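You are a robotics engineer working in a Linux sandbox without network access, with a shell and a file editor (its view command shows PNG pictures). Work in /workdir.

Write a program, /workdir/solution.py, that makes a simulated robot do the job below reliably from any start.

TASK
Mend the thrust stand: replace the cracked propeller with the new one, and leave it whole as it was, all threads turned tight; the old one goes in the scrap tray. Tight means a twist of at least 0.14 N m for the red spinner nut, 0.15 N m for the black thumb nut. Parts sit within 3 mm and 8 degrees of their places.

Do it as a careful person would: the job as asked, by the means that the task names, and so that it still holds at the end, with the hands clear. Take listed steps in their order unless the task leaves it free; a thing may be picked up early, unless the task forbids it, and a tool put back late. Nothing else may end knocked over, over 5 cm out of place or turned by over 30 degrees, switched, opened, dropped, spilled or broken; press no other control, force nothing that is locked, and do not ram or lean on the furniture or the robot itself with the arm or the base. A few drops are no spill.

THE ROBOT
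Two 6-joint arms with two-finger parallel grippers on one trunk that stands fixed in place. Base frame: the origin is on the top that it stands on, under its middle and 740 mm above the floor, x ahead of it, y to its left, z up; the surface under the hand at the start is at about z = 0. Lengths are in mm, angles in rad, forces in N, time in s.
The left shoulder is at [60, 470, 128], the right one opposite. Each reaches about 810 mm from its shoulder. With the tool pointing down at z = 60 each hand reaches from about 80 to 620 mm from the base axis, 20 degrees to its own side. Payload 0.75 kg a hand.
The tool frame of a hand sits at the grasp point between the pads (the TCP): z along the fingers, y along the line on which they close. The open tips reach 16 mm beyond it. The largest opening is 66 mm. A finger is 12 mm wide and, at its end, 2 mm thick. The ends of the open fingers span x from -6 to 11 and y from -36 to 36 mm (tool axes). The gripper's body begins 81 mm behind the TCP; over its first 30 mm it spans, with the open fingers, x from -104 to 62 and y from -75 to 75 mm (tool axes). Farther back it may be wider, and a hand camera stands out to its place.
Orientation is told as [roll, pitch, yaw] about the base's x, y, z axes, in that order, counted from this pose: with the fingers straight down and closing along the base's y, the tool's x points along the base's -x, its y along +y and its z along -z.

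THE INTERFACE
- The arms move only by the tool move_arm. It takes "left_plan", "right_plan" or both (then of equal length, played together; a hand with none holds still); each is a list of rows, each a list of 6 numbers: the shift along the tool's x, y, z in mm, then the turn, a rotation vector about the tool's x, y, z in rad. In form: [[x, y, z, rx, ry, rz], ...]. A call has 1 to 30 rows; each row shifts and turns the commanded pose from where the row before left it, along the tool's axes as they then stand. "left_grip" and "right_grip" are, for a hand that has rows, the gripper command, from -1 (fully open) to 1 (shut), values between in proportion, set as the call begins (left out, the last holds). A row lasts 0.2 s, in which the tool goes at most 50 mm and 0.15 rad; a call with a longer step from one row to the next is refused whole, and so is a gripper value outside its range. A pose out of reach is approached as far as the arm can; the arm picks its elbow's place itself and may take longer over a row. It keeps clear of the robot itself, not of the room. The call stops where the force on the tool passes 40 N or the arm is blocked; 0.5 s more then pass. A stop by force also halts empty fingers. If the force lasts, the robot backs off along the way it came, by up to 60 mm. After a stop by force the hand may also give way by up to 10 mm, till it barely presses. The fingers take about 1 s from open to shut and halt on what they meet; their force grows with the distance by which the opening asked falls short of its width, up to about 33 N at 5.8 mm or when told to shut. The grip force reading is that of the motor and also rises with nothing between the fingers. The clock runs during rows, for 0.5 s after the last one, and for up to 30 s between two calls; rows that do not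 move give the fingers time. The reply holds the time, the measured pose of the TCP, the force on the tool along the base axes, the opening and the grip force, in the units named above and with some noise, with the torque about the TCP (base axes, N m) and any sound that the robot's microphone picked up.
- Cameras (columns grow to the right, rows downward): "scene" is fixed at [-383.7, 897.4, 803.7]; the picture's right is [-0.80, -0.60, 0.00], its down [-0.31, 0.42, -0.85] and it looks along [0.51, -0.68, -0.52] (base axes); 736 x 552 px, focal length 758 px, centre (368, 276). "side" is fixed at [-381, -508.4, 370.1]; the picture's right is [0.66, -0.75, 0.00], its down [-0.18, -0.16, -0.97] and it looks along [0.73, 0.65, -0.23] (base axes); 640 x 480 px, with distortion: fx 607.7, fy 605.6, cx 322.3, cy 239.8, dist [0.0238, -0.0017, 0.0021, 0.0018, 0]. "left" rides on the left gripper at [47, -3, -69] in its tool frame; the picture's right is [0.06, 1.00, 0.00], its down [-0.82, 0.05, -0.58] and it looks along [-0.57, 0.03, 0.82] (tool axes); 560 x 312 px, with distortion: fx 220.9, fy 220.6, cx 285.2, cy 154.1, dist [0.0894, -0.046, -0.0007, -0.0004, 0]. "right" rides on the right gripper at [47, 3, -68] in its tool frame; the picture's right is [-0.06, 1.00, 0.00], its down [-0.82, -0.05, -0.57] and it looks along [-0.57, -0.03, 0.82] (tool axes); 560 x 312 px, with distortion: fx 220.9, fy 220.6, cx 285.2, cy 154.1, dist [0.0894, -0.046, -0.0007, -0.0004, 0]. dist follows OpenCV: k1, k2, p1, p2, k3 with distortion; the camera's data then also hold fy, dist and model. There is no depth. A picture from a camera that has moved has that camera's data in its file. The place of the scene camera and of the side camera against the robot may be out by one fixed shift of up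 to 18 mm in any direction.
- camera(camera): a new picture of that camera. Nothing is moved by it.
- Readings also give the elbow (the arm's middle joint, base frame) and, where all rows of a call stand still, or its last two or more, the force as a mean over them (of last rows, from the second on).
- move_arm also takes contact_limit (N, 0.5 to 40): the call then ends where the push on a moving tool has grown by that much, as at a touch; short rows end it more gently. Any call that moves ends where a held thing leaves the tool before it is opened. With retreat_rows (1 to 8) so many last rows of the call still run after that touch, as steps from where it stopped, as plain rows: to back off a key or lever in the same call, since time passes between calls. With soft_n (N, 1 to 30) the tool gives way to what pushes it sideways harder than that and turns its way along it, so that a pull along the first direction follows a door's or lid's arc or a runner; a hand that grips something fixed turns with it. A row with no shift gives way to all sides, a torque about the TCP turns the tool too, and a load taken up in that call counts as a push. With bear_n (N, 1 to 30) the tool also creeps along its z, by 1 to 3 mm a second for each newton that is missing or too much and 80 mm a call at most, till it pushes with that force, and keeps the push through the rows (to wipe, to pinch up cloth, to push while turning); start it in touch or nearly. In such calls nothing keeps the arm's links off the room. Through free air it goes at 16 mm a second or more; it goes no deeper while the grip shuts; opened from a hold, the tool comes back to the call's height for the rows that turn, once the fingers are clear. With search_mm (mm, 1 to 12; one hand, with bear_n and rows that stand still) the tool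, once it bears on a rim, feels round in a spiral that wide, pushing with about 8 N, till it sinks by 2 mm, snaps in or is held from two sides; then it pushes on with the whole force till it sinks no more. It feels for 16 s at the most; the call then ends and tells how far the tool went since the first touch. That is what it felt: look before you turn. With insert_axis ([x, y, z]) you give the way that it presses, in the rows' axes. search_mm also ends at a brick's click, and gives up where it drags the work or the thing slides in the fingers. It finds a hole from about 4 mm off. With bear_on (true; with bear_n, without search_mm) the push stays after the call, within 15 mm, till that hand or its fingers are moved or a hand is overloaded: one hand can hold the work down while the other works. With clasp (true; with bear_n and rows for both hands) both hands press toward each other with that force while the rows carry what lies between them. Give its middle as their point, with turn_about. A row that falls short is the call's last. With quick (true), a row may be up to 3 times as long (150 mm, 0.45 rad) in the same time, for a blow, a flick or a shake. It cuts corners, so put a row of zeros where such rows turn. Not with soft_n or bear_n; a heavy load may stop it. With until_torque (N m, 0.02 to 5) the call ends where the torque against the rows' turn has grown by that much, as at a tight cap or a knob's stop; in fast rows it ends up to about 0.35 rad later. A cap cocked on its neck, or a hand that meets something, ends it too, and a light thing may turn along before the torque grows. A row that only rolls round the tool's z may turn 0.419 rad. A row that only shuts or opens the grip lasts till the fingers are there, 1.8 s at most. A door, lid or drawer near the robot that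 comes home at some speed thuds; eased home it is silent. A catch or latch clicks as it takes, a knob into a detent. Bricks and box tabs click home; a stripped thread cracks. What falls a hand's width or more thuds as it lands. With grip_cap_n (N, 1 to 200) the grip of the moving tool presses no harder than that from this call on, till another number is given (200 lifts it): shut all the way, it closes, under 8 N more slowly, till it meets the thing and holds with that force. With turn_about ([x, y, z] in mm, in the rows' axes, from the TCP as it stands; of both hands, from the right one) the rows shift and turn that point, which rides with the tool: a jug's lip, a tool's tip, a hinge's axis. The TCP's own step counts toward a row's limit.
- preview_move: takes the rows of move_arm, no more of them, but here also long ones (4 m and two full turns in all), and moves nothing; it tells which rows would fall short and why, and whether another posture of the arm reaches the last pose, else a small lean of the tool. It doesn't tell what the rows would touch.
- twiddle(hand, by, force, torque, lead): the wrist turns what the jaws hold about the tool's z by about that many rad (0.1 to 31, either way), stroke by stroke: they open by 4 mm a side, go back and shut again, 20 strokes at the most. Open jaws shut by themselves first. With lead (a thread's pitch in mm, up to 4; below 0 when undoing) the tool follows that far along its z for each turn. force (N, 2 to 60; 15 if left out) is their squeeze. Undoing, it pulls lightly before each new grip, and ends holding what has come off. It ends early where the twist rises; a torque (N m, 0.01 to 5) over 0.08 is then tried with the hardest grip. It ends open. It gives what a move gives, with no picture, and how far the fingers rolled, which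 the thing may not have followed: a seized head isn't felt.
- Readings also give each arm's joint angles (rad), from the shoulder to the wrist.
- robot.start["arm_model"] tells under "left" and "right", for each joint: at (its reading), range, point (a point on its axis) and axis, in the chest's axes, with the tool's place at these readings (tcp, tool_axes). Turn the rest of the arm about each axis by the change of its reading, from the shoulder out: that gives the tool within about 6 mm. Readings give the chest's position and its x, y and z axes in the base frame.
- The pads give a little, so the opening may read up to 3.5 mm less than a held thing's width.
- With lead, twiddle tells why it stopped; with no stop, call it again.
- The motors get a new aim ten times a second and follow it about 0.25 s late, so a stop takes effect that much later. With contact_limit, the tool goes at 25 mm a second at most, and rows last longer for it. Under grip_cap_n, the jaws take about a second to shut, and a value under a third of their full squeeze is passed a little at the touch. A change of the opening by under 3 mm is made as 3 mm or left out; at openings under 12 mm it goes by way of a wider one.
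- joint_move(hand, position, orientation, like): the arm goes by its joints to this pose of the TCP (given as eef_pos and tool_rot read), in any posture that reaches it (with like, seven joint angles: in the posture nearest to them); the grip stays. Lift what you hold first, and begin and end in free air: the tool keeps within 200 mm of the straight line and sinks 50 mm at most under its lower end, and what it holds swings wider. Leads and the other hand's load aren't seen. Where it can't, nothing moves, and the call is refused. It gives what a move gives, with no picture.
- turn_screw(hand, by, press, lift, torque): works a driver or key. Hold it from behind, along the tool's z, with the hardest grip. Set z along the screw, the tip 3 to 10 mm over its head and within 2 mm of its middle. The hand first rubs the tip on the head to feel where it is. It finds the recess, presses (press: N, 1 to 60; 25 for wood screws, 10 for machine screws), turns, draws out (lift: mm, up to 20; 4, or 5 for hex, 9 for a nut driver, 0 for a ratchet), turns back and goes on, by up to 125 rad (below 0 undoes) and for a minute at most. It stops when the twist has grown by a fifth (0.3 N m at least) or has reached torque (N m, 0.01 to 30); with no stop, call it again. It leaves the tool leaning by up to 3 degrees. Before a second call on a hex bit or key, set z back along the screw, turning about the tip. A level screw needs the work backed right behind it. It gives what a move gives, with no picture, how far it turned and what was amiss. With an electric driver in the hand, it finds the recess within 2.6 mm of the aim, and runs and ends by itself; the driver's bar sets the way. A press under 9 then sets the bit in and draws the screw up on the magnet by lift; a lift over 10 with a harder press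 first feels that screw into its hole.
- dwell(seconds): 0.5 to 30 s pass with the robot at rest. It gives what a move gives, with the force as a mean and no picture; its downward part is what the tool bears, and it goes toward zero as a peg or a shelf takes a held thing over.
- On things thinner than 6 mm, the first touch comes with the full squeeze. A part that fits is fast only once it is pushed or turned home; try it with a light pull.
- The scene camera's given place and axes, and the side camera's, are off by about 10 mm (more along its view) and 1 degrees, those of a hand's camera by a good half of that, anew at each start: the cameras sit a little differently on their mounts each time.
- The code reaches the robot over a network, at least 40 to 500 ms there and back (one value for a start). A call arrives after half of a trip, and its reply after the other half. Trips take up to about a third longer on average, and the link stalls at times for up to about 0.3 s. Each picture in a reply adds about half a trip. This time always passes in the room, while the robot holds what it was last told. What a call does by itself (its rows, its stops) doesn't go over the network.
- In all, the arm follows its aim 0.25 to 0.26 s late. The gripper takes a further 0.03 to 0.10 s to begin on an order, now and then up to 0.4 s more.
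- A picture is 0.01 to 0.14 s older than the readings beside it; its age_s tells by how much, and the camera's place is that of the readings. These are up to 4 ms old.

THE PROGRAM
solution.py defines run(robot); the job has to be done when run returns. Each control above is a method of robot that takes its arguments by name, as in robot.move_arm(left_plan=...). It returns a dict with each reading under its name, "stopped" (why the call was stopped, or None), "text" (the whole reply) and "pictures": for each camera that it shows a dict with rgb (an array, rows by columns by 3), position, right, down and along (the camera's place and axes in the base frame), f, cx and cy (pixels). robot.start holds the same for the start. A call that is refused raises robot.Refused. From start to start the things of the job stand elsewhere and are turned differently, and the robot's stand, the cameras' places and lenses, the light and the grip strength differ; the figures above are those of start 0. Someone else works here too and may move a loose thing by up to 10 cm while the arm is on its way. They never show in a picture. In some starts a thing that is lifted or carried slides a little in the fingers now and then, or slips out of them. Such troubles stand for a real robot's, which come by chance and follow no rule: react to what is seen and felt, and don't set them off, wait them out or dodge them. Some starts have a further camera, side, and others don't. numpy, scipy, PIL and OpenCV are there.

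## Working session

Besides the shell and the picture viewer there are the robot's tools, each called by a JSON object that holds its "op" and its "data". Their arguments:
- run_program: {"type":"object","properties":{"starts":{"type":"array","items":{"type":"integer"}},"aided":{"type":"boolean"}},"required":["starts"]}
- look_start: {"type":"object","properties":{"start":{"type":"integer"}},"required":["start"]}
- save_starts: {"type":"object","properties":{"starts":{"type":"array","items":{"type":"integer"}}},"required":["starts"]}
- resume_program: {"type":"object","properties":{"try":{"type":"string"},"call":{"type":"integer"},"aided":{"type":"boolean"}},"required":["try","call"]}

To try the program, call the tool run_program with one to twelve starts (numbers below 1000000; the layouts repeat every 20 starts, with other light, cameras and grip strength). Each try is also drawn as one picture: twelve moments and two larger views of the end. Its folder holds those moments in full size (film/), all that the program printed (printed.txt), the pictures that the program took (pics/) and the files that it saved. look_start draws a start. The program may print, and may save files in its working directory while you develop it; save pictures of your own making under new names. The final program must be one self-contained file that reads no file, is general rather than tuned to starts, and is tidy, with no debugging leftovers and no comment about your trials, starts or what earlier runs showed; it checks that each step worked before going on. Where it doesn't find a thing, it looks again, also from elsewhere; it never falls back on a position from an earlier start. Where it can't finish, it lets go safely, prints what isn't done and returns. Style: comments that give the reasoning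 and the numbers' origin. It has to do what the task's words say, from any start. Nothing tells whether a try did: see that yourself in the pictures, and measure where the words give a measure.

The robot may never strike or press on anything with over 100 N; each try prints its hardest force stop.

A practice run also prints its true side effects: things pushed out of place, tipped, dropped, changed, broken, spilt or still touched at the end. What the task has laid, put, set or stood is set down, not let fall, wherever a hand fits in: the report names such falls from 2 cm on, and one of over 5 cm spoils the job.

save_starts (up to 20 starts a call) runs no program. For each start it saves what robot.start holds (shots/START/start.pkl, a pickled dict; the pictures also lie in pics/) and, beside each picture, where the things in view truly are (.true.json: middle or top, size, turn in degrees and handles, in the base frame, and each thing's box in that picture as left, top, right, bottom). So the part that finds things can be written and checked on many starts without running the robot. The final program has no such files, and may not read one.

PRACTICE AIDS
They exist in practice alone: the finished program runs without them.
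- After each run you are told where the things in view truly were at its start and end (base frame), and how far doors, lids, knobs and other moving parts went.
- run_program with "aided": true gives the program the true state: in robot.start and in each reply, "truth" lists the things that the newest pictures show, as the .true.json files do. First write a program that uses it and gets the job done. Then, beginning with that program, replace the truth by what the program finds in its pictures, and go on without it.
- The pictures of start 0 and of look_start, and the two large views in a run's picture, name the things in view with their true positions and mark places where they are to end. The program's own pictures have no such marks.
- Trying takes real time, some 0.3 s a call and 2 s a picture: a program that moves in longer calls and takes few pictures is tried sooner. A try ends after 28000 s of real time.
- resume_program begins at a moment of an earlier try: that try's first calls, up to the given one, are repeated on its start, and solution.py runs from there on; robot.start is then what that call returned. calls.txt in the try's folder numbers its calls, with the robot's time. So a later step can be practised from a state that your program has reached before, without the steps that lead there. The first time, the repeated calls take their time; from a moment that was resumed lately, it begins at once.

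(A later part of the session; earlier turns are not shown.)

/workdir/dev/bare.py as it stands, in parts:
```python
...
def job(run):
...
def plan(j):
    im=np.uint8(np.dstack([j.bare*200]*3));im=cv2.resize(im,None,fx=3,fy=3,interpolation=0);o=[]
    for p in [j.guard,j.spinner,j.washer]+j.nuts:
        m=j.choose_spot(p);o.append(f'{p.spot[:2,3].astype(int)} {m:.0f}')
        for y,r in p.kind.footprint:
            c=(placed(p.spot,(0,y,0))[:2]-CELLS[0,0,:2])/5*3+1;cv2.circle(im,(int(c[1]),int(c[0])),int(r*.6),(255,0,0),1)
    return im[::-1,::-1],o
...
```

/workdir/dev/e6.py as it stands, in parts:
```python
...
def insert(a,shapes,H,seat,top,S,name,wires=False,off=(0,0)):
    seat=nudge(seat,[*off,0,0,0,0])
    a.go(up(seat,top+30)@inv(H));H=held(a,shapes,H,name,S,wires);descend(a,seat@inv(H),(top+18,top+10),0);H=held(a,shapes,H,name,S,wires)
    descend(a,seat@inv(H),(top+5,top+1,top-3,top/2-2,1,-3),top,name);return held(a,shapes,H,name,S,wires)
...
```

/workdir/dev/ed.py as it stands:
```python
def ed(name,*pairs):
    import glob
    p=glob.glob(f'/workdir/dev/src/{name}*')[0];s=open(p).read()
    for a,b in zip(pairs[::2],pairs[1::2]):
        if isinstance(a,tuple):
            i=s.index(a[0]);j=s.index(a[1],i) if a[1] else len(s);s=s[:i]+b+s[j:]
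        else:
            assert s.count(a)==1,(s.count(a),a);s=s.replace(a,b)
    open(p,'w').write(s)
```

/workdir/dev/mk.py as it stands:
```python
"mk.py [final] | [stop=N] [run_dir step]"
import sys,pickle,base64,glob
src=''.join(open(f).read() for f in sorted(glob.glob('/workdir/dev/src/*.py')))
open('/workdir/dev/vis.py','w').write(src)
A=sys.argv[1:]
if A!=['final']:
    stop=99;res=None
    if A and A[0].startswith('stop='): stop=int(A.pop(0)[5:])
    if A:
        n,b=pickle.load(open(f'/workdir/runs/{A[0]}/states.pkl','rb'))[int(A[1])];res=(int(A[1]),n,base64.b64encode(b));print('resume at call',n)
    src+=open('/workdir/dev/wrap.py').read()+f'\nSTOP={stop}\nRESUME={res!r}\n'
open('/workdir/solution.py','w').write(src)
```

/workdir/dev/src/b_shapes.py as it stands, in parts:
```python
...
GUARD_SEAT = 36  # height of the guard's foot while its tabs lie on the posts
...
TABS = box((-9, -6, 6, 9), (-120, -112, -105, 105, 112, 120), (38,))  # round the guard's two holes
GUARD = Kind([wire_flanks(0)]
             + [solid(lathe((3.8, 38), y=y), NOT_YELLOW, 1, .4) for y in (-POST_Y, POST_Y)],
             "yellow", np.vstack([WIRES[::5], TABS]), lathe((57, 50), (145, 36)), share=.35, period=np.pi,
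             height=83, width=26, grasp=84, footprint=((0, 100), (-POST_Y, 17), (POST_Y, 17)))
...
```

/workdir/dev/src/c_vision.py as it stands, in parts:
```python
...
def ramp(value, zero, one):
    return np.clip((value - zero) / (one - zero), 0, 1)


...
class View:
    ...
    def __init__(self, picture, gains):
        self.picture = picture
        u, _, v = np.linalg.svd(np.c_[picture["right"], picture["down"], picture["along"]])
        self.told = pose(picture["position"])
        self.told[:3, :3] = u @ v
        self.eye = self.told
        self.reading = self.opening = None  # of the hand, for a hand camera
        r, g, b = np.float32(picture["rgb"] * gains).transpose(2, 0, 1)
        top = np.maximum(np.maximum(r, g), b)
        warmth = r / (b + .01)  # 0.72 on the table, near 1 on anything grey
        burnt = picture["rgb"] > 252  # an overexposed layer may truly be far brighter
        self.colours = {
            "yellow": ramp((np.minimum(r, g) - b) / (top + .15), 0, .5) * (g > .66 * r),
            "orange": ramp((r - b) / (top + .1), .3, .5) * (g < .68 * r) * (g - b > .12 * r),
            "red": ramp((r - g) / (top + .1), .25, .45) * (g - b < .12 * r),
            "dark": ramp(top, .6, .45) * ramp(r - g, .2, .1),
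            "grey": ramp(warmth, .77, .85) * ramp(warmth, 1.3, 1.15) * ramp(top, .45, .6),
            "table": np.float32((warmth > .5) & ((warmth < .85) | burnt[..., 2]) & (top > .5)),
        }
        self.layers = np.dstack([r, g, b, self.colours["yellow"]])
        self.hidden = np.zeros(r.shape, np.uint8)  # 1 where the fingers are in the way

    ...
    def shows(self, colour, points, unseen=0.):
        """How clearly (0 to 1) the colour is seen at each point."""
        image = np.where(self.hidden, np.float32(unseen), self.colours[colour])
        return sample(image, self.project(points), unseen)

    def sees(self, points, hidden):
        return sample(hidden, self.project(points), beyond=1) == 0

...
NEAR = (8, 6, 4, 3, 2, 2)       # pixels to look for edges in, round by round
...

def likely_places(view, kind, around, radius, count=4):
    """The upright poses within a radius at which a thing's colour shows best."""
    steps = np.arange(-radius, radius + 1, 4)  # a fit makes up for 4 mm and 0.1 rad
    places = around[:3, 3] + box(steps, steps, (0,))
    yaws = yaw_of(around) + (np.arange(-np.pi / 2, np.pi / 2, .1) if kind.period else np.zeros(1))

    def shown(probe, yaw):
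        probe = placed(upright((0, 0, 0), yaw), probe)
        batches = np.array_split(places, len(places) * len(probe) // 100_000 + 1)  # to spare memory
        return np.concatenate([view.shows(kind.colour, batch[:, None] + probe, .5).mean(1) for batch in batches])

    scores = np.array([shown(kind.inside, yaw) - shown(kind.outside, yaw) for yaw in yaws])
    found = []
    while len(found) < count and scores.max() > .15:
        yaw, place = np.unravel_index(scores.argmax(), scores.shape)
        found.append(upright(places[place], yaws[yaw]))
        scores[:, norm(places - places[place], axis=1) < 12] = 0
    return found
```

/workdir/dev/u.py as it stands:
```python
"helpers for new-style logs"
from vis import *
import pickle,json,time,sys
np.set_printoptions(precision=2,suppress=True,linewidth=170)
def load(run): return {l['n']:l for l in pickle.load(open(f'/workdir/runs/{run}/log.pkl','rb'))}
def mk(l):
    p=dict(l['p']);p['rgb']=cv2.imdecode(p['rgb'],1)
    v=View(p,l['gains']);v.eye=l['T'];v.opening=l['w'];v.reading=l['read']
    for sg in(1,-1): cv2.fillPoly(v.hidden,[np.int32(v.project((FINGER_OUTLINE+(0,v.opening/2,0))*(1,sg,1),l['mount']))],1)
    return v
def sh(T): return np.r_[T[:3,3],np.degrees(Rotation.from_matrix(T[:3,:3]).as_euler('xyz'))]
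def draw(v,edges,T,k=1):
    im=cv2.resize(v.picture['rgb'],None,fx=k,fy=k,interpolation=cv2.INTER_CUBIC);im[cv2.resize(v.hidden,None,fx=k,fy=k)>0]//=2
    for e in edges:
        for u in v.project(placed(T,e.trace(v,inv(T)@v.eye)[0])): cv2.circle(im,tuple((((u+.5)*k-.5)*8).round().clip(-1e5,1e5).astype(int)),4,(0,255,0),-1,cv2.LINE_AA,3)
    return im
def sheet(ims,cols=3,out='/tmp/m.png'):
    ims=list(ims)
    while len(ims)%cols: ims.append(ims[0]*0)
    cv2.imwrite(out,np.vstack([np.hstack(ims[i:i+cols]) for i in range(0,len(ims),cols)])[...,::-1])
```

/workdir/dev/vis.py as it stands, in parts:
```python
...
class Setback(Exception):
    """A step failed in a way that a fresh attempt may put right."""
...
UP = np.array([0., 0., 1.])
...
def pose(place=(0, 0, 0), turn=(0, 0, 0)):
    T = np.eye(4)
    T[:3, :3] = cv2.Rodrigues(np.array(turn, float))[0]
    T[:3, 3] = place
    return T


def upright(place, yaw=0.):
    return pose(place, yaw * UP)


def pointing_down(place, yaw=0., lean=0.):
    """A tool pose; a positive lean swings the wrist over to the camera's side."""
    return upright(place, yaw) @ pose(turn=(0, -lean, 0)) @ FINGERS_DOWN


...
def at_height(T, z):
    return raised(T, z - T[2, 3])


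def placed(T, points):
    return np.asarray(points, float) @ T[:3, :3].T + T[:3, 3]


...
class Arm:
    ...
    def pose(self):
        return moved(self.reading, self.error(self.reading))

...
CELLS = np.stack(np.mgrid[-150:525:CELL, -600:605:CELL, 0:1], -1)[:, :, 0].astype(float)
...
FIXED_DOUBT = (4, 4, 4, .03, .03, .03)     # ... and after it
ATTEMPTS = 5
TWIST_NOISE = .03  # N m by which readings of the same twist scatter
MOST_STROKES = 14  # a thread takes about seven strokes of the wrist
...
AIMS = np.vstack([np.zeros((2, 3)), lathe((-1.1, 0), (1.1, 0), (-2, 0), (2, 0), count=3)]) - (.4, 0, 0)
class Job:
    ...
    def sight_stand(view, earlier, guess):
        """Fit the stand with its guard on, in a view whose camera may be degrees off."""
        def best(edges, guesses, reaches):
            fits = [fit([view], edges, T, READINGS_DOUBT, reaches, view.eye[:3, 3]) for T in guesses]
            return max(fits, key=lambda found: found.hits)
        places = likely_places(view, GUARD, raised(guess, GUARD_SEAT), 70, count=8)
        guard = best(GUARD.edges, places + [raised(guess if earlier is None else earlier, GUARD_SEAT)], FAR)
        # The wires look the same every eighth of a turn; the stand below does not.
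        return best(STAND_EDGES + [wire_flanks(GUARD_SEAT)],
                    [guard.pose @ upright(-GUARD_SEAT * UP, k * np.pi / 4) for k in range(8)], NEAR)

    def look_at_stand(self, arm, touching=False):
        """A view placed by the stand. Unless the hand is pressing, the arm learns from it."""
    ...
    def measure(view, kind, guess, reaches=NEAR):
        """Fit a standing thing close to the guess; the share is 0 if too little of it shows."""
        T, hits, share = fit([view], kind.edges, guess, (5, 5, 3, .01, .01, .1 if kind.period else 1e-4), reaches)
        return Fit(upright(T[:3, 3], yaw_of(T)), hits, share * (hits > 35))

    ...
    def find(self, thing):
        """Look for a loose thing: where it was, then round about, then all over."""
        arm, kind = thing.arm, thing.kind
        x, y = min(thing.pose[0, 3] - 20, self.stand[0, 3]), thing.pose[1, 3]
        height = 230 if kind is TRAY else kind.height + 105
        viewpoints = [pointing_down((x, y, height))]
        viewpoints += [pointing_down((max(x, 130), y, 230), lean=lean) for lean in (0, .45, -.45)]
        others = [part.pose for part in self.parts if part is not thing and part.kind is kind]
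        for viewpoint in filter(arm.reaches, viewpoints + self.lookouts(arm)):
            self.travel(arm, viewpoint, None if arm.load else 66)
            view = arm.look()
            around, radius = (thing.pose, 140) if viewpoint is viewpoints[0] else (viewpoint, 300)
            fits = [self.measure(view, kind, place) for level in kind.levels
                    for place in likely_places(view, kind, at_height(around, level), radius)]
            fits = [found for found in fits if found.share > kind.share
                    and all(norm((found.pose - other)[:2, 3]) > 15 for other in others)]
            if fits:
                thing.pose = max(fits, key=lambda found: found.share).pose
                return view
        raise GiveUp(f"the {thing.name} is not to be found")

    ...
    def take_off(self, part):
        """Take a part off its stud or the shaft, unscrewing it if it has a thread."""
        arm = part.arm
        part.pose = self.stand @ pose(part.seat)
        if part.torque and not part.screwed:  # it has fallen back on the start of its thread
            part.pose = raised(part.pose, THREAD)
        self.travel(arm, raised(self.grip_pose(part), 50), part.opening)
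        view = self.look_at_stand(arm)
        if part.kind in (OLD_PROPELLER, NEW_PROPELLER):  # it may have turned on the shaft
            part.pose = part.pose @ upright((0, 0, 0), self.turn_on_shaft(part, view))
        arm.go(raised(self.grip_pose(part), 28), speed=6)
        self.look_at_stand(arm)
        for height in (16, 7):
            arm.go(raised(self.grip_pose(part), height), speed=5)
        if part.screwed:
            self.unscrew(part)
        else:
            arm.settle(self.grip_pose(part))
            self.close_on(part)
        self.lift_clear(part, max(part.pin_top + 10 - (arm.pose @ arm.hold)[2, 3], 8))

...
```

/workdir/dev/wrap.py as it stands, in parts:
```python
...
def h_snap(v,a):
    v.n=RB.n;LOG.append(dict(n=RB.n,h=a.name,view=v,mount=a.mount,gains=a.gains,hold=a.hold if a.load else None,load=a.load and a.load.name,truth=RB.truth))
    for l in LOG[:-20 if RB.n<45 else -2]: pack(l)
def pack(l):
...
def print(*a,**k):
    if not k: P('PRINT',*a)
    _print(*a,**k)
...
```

View /tmp/m.png

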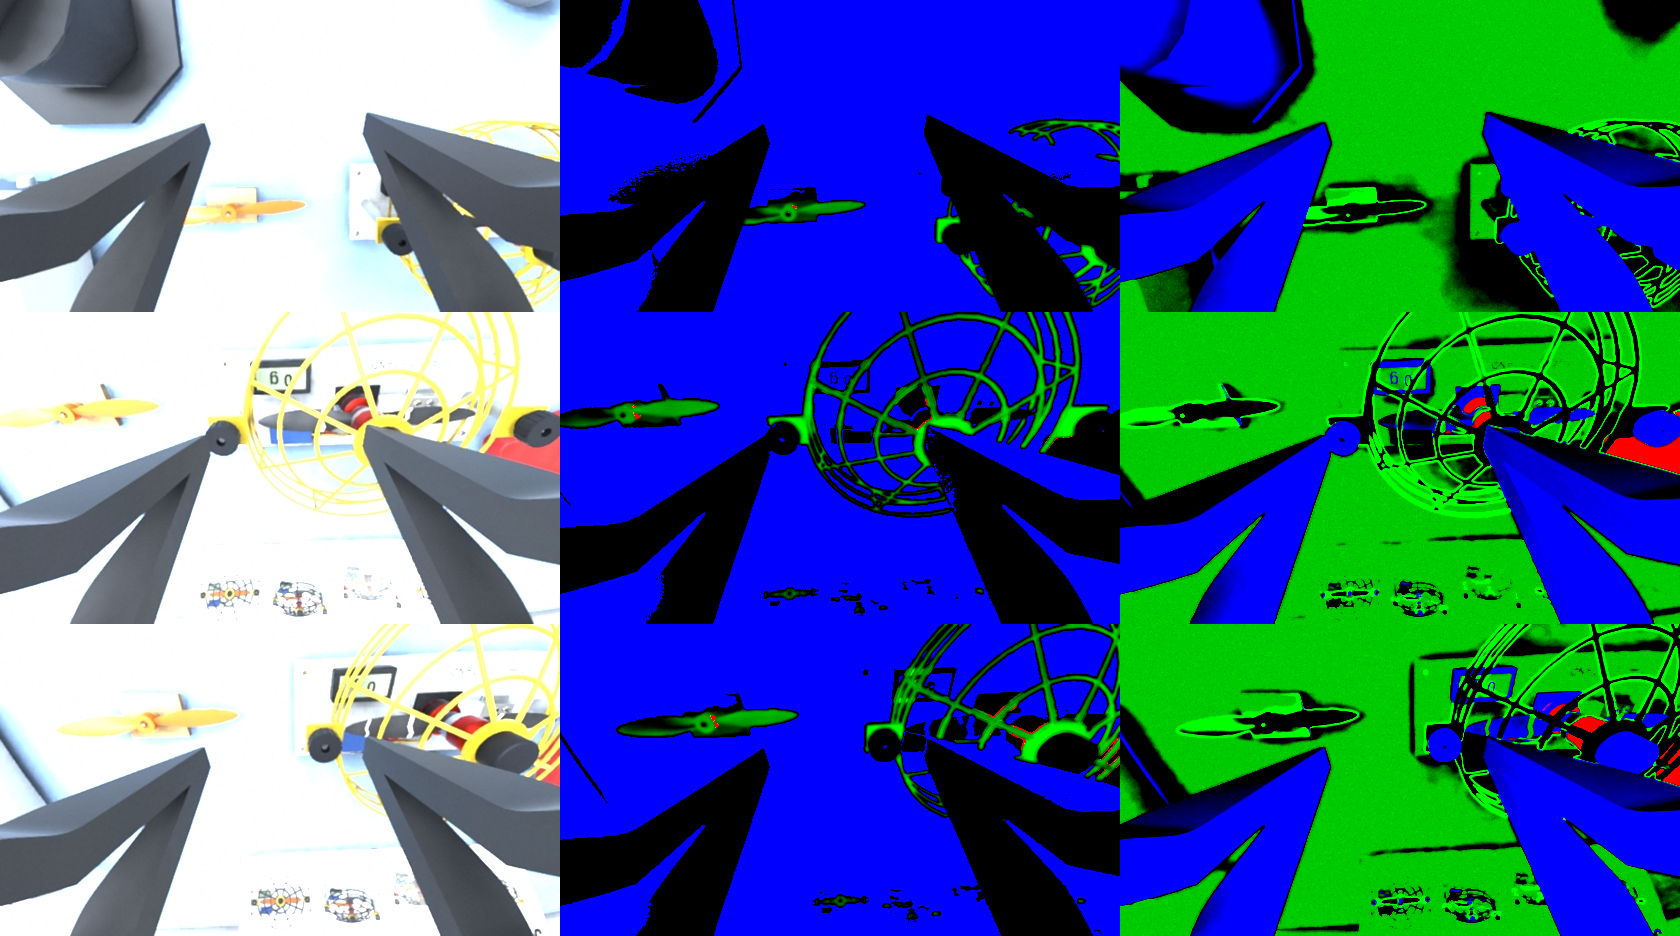

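```bash
cd /workdir/dev; export OMP_NUM_THREADS=1 OPENBLAS_NUM_THREADS=1; cat > /tmp/e.py <<'E'
import sys;sys.path.insert(0,'/workdir/dev')
from ed import ed
ed('c_',('        top = np.maximum(np.maximum(r, g), b)','        self.layers ='),'''        # An overexposed layer is truly brighter than it reads. Blue goes first, and on
        # the table and on anything grey it follows from the other two.
        burnt_r, burnt_g, burnt_b = picture["rgb"].transpose(2, 0, 1) > 251
        b = np.where(burnt_b, np.maximum(b, 2 * g - r), b)
        top = np.maximum(np.maximum(r, g), b)
        warmth = r / (b + .01)  # 0.72 on the table, near 1 on anything grey
        self.colours = {
            "yellow": ramp((np.minimum(r, g) - b) / (top + .15), 0, .5) * (g > .66 * r),
            "orange": ramp((r - b) / (top + .1), .3, .5) * (g - b > .12 * r)
            * (g < np.where(burnt_r, .9, .68) * r),
            "red": ramp((r - g) / (top + .1), .25, .45) * (g - b < .12 * r),
            "dark": ramp(top, .6, .45) * ramp(r - g, .2, .1),
            "grey": ramp(warmth, .77, .85) * ramp(warmth, 1.3, 1.15) * ramp(top, .45, .6),
            "table": np.float32((warmth > .5) & (warmth < .85) & (top > .5) | burnt_g & burnt_b),
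        }
''',
'''def likely_places(''','''def tabs_show(view, guard):
    """How clearly the tabs show on a guard at that pose; only they tell its heading."""
    return view.shows("yellow", placed(guard, TABS), .5).mean()


def likely_places(''')
ed('e_',('            fits = [self.measure(view, kind, place) for level','            if fits:'),'''            guesses = [place for level in kind.levels
                       for place in likely_places(view, kind, at_height(around, level), radius)]
            fits = [self.measure(view, kind, guess) for guess in guesses + [at_height(thing.pose, kind.levels[0])]]
            if kind is GUARD:  # its wires look the same every eighth of a turn
                fits = [found._replace(pose=found.pose @ turn) for found in fits for turn in EIGHTHS
                        if tabs_show(view, found.pose @ turn) > .6]
            fits = [found for found in fits if found.share > kind.share
                    and all(norm((found.pose - other)[:2, 3]) > 15 for other in others)]
''',
'''[guard.pose @ upright(-GUARD_SEAT * UP, k * np.pi / 4) for k in range(8)], NEAR)''','''[guard.pose @ pose(-GUARD_SEAT * UP) @ turn for turn in EIGHTHS], NEAR)''',
'''ATTEMPTS = 5
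''','''EIGHTHS = [upright((0, 0, 0), k * np.pi / 4) for k in range(8)]
ATTEMPTS = 5
''',
'''        self.look_at_stand(arm)
        for aim in AIMS:''','''        view = self.look_at_stand(arm)
        if part.kind is GUARD and tabs_show(view, view.eye @ inv(arm.mount) @ arm.hold) < .35:
            raise Setback("its tabs are not over the studs")
        for aim in AIMS:''')
E
python /tmp/e.py; python mk.py
cat > /tmp/a.py <<'E'
import sys;sys.path.insert(0,'/workdir/dev')
from bare import *
ims=[]
for d in sorted(glob.glob('/workdir/runs/02[237]_*')):
    j=job(d.split('/')[-1]);im,o=plan(j);print(d[-3:],*o);im=cv2.resize(im,(330,185),interpolation=cv2.INTER_AREA);cv2.putText(im,d[-3:],(5,180),0,.6,(0,255,0),2);ims.append(im)
sheet(ims,5)
E
python /tmp/a.py
```

```text
t40 [ 70 215] 27 [150  60] 5 [160   0] 6 [160 -95] 15 [175 315] 1
t41 [  70 -215] 30 [ 180 -110] 5 [ 215 -190] 5 [ 215 -250] 5 [210  50] 5
t44 [  70 -215] 20 [185 -20] 5 [215 -80] 9 [ 210 -150] 10 [180 110] 5
t48 [  70 -215] 25 [135 -70] 7 [165 -10] 6 [ 195 -295] 5 [165 100] 17
t52 [  70 -215] 20 [145 -15] 5 [ 200 -290] 5 [140  45] 5 [165 105] 9
t53 [  70 -215] 20 [145 -85] 5 [145  -5] 5 [ 190 -305] 5 [155 100] 15
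t54 [  70 -215] 20 [ 190 -120] 5 [ 215 -180] 6 [ 215 -250] 6 [215  50] 9
t55 [  70 -215] 25 [140 -80] 8 [ 190 -305] 5 [145  -5] 5 [130  65] 5
t56 [  70 -215] 15 [155 -55] 6 [165   5] 6 [ 195 -295] 5 [150  75] 5
t57 [  70 -215] 7 [210 -10] 6 [ 215 -185] 5 [ 215 -245] 5 [205 105] 19
t58 [  70 -215] 32 [ 185 -115] 5 [ 215 -180] 5 [ 215 -250] 6 [210  45] 8
t59 [  70 -215] 20 [190 -35] 5 [215 -95] 5 [ 210 -155] 5 [190 145] 6
t60 [ 70 215] 30 [135  70] 7 [160  10] 9 [ 160 -100] 17 [175 315] 0
t62 [  70 -215] 20 [135 -70] 6 [145   0] 5 [ 195 -295] 5 [160  90] 5
t63 [390 245] 5 [155  60] 6 [170 125] 5 [ 160 -100] 16 [110 110] 7
t65 [  70 -215] 25 [130 -65] 5 [155  -5] 9 [ 195 -295] 5 [160 105] 16
t66 [  70 -215] 20 [160 -95] 6 [ 195 -295] 5 [145   0] 5 [160  60] 7
t67 [  70 -215] 15 [135 -75] 5 [ 195 -295] 5 [145  10] 5 [155  70] 6
t69 [  70 -215] 10 [130 -70] 8 [145  30] 6 [ 190 -305] 5 [130  90] 6
t70 [  70 -215] 15 [140 -70] 6 [170 -15] 6 [ 195 -295] 5 [155  85] 5
t71 [  70 -215] 25 [165 -65] 6 [165  -5] 5 [ 195 -295] 5 [150  60] 6
t77 [  70 -215] 10 [175 -65] 5 [ 210 -135] 6 [ 215 -195] 5 [205 105] 19
t80 [115 245] 2 [150   5] 5 [160 -55] 6 [ 160 -115] 5 [  5 145] 4
t83 [390 255] 7 [165  70] 10 [115 105] 5 [ 160 -100] 17 [ 55 135] 6
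120 [ 70 215] 17 [135  55] 6 [165   0] 5 [ 160 -100] 17 [175 315] 0
```

View /tmp/m.png

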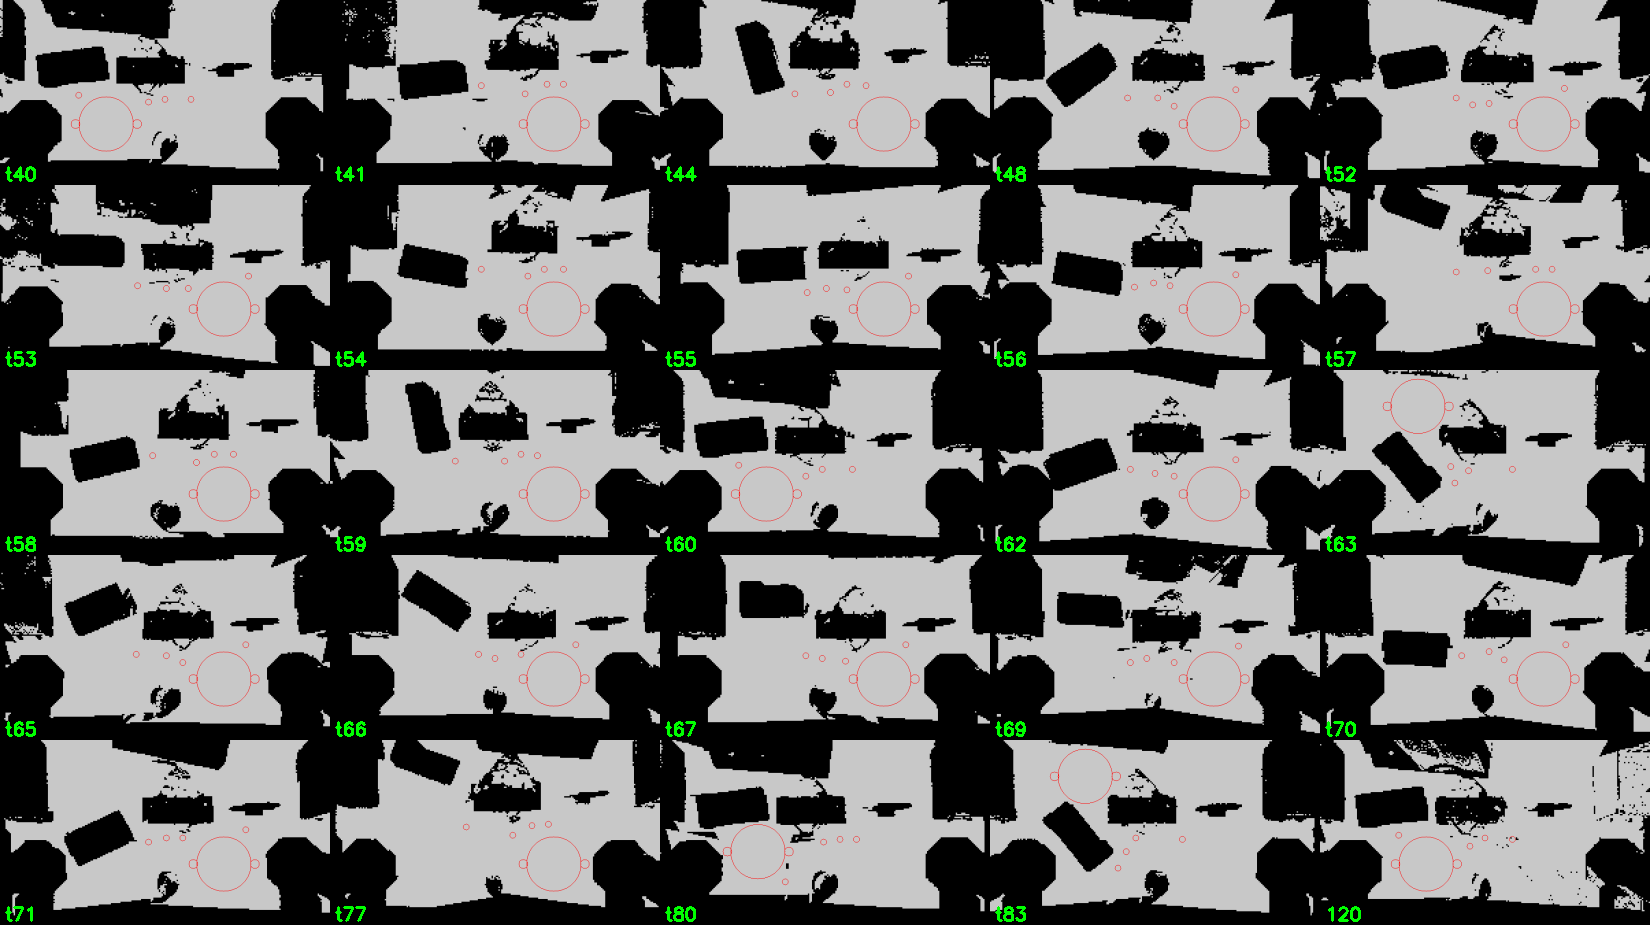

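```bash
cd /workdir/dev; export OMP_NUM_THREADS=1 OPENBLAS_NUM_THREADS=1; cat > /tmp/a.py <<'E'
import sys;sys.path.insert(0,'/workdir/dev')
from bare import *
j=job('023_start80');ims=[]
for v in j.views[:3]: ims.append(v.picture['rgb'])
for v in j.views[:3]:
    w=v.layers[...,0]/(v.layers[...,2]+.01);ims.append(np.uint8(255*np.dstack([ramp(w,.7,1),v.colours['table']*.6,v.hidden])))
sheet(ims)
E
python /tmp/a.py
```

```text
(no output)
```

View /tmp/m.png

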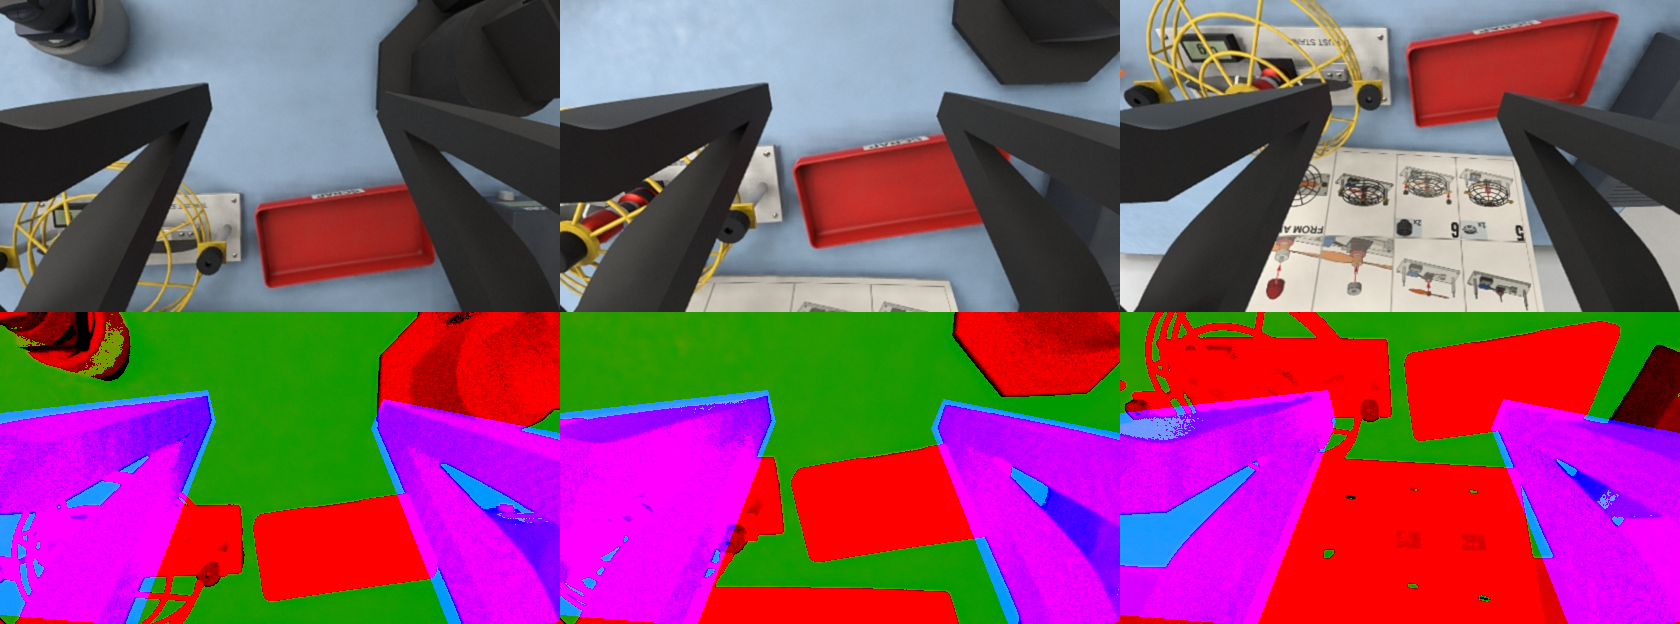

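```bash
cd /workdir/dev; export OMP_NUM_THREADS=1 OPENBLAS_NUM_THREADS=1; cat > /tmp/a.py <<'E'
import sys;sys.path.insert(0,'/workdir/dev')
from bare import *
import itertools
M=[]
for d in sorted(glob.glob('/workdir/runs/02[23]_*')):
    j=job(d.split('/')[-1]);l=[l for l in j.L.values() if l['h']=='left'][-1];v=j.views[1];v.colours=v.layers=None;M.append((v,l['mount']))
roi=(CELLS[...,0]>-50)&(CELLS[...,0]<480)&(CELLS[...,1]>-20)&(CELLS[...,1]<400)&(norm(CELLS[...,:2]-(60,470),axis=-1)>105)&(norm(CELLS[...,:2],axis=-1)>55)
C=CELLS[roi]
def cov(p):
    o=[]
    for v,m in M:
        v.eye=pointing_down(p[:3],lean=p[3])@m;o.append(v.sees(C,v.hidden))
    return np.array(o)
base=[(130,240,240,-.6),(170,260,180,-.4),(200,200,240,0),(220,200,240,.45)]
c=np.any([cov(p) for p in base],0);print((~c).sum(1))
cand={p:cov(p) for p in itertools.product((150,200),(130,200,300),(200,240),(-.6,-.45,-.3,-.2,.2))}
for k in range(2):
    r=sorted(cand,key=lambda p:(~(c|cand[p])).sum())
    for p in r[:4]: print(p,(~(c|cand[p])).sum(1))
    c=c|cand[r[0]]
E
python /tmp/a.py
```

```text
[  1 191   2   0   0 146   2   8  89   0   0  26   0  29   5  64   0   0  84   0   0   7 442   0]
(150, 130, 240, -0.3) [ 0  8  0  0  0  6  0  0  0  0  0  0  0  0  0  0  0  0  2  0  0  0 39  0]
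(200, 130, 240, -0.45) [ 0  7  0  0  0  6  0  0  1  0  0  0  0  0  0  2  0  0  7  0  0  0 69  0]
(150, 130, 240, -0.45) [ 0 22  0  0  0 11  0  0 10  0  0  0  0  0  0  6  0  0 10  0  0  0 61  0]
(150, 130, 200, -0.3) [ 0 14  0  0  0 11  0  0  1  0  0  0  0  0  0  1  0  0  6  0  0  0 95  0]
(150, 300, 240, -0.2) [0 0 0 0 0 0 0 0 0 0 0 0 0 0 0 0 0 0 2 0 0 0 7 0]
(200, 200, 200, -0.3) [0 0 0 0 0 0 0 0 0 0 0 0 0 0 0 0 0 0 2 0 0 0 7 0]
(200, 200, 200, -0.2) [0 0 0 0 0 0 0 0 0 0 0 0 0 0 0 0 0 0 2 0 0 0 7 0]
(200, 200, 240, -0.3) [0 0 0 0 0 0 0 0 0 0 0 0 0 0 0 0 0 0 2 0 0 0 7 0]
```

```bash
cd /workdir/dev; cat > /tmp/e.py <<'E'
import sys;sys.path.insert(0,'/workdir/dev')
from ed import ed
ed('e_',('        The fingers leave a hand camera a strip','    # Finding things'),'''        The fingers leave a hand camera a strip of 20 to 30 degrees, so the hand tilts
        by no more than that from one to the next.
        """
        return [pointing_down((x, y * arm.side, z), lean=lean) for x, y, z, lean in
                ((130, 240, 240, -.6), (170, 260, 180, -.4), (150, 130, 240, -.3),
                 (200, 200, 240, 0), (220, 200, 240, .45))]

''')
E
python /tmp/e.py; sed -i 's/if RB.n<45 else/if RB.n<52 else/; s/LOG\[:-20 if/LOG[:-24 if/' wrap.py; python mk.py
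```

```text
(no output)
```

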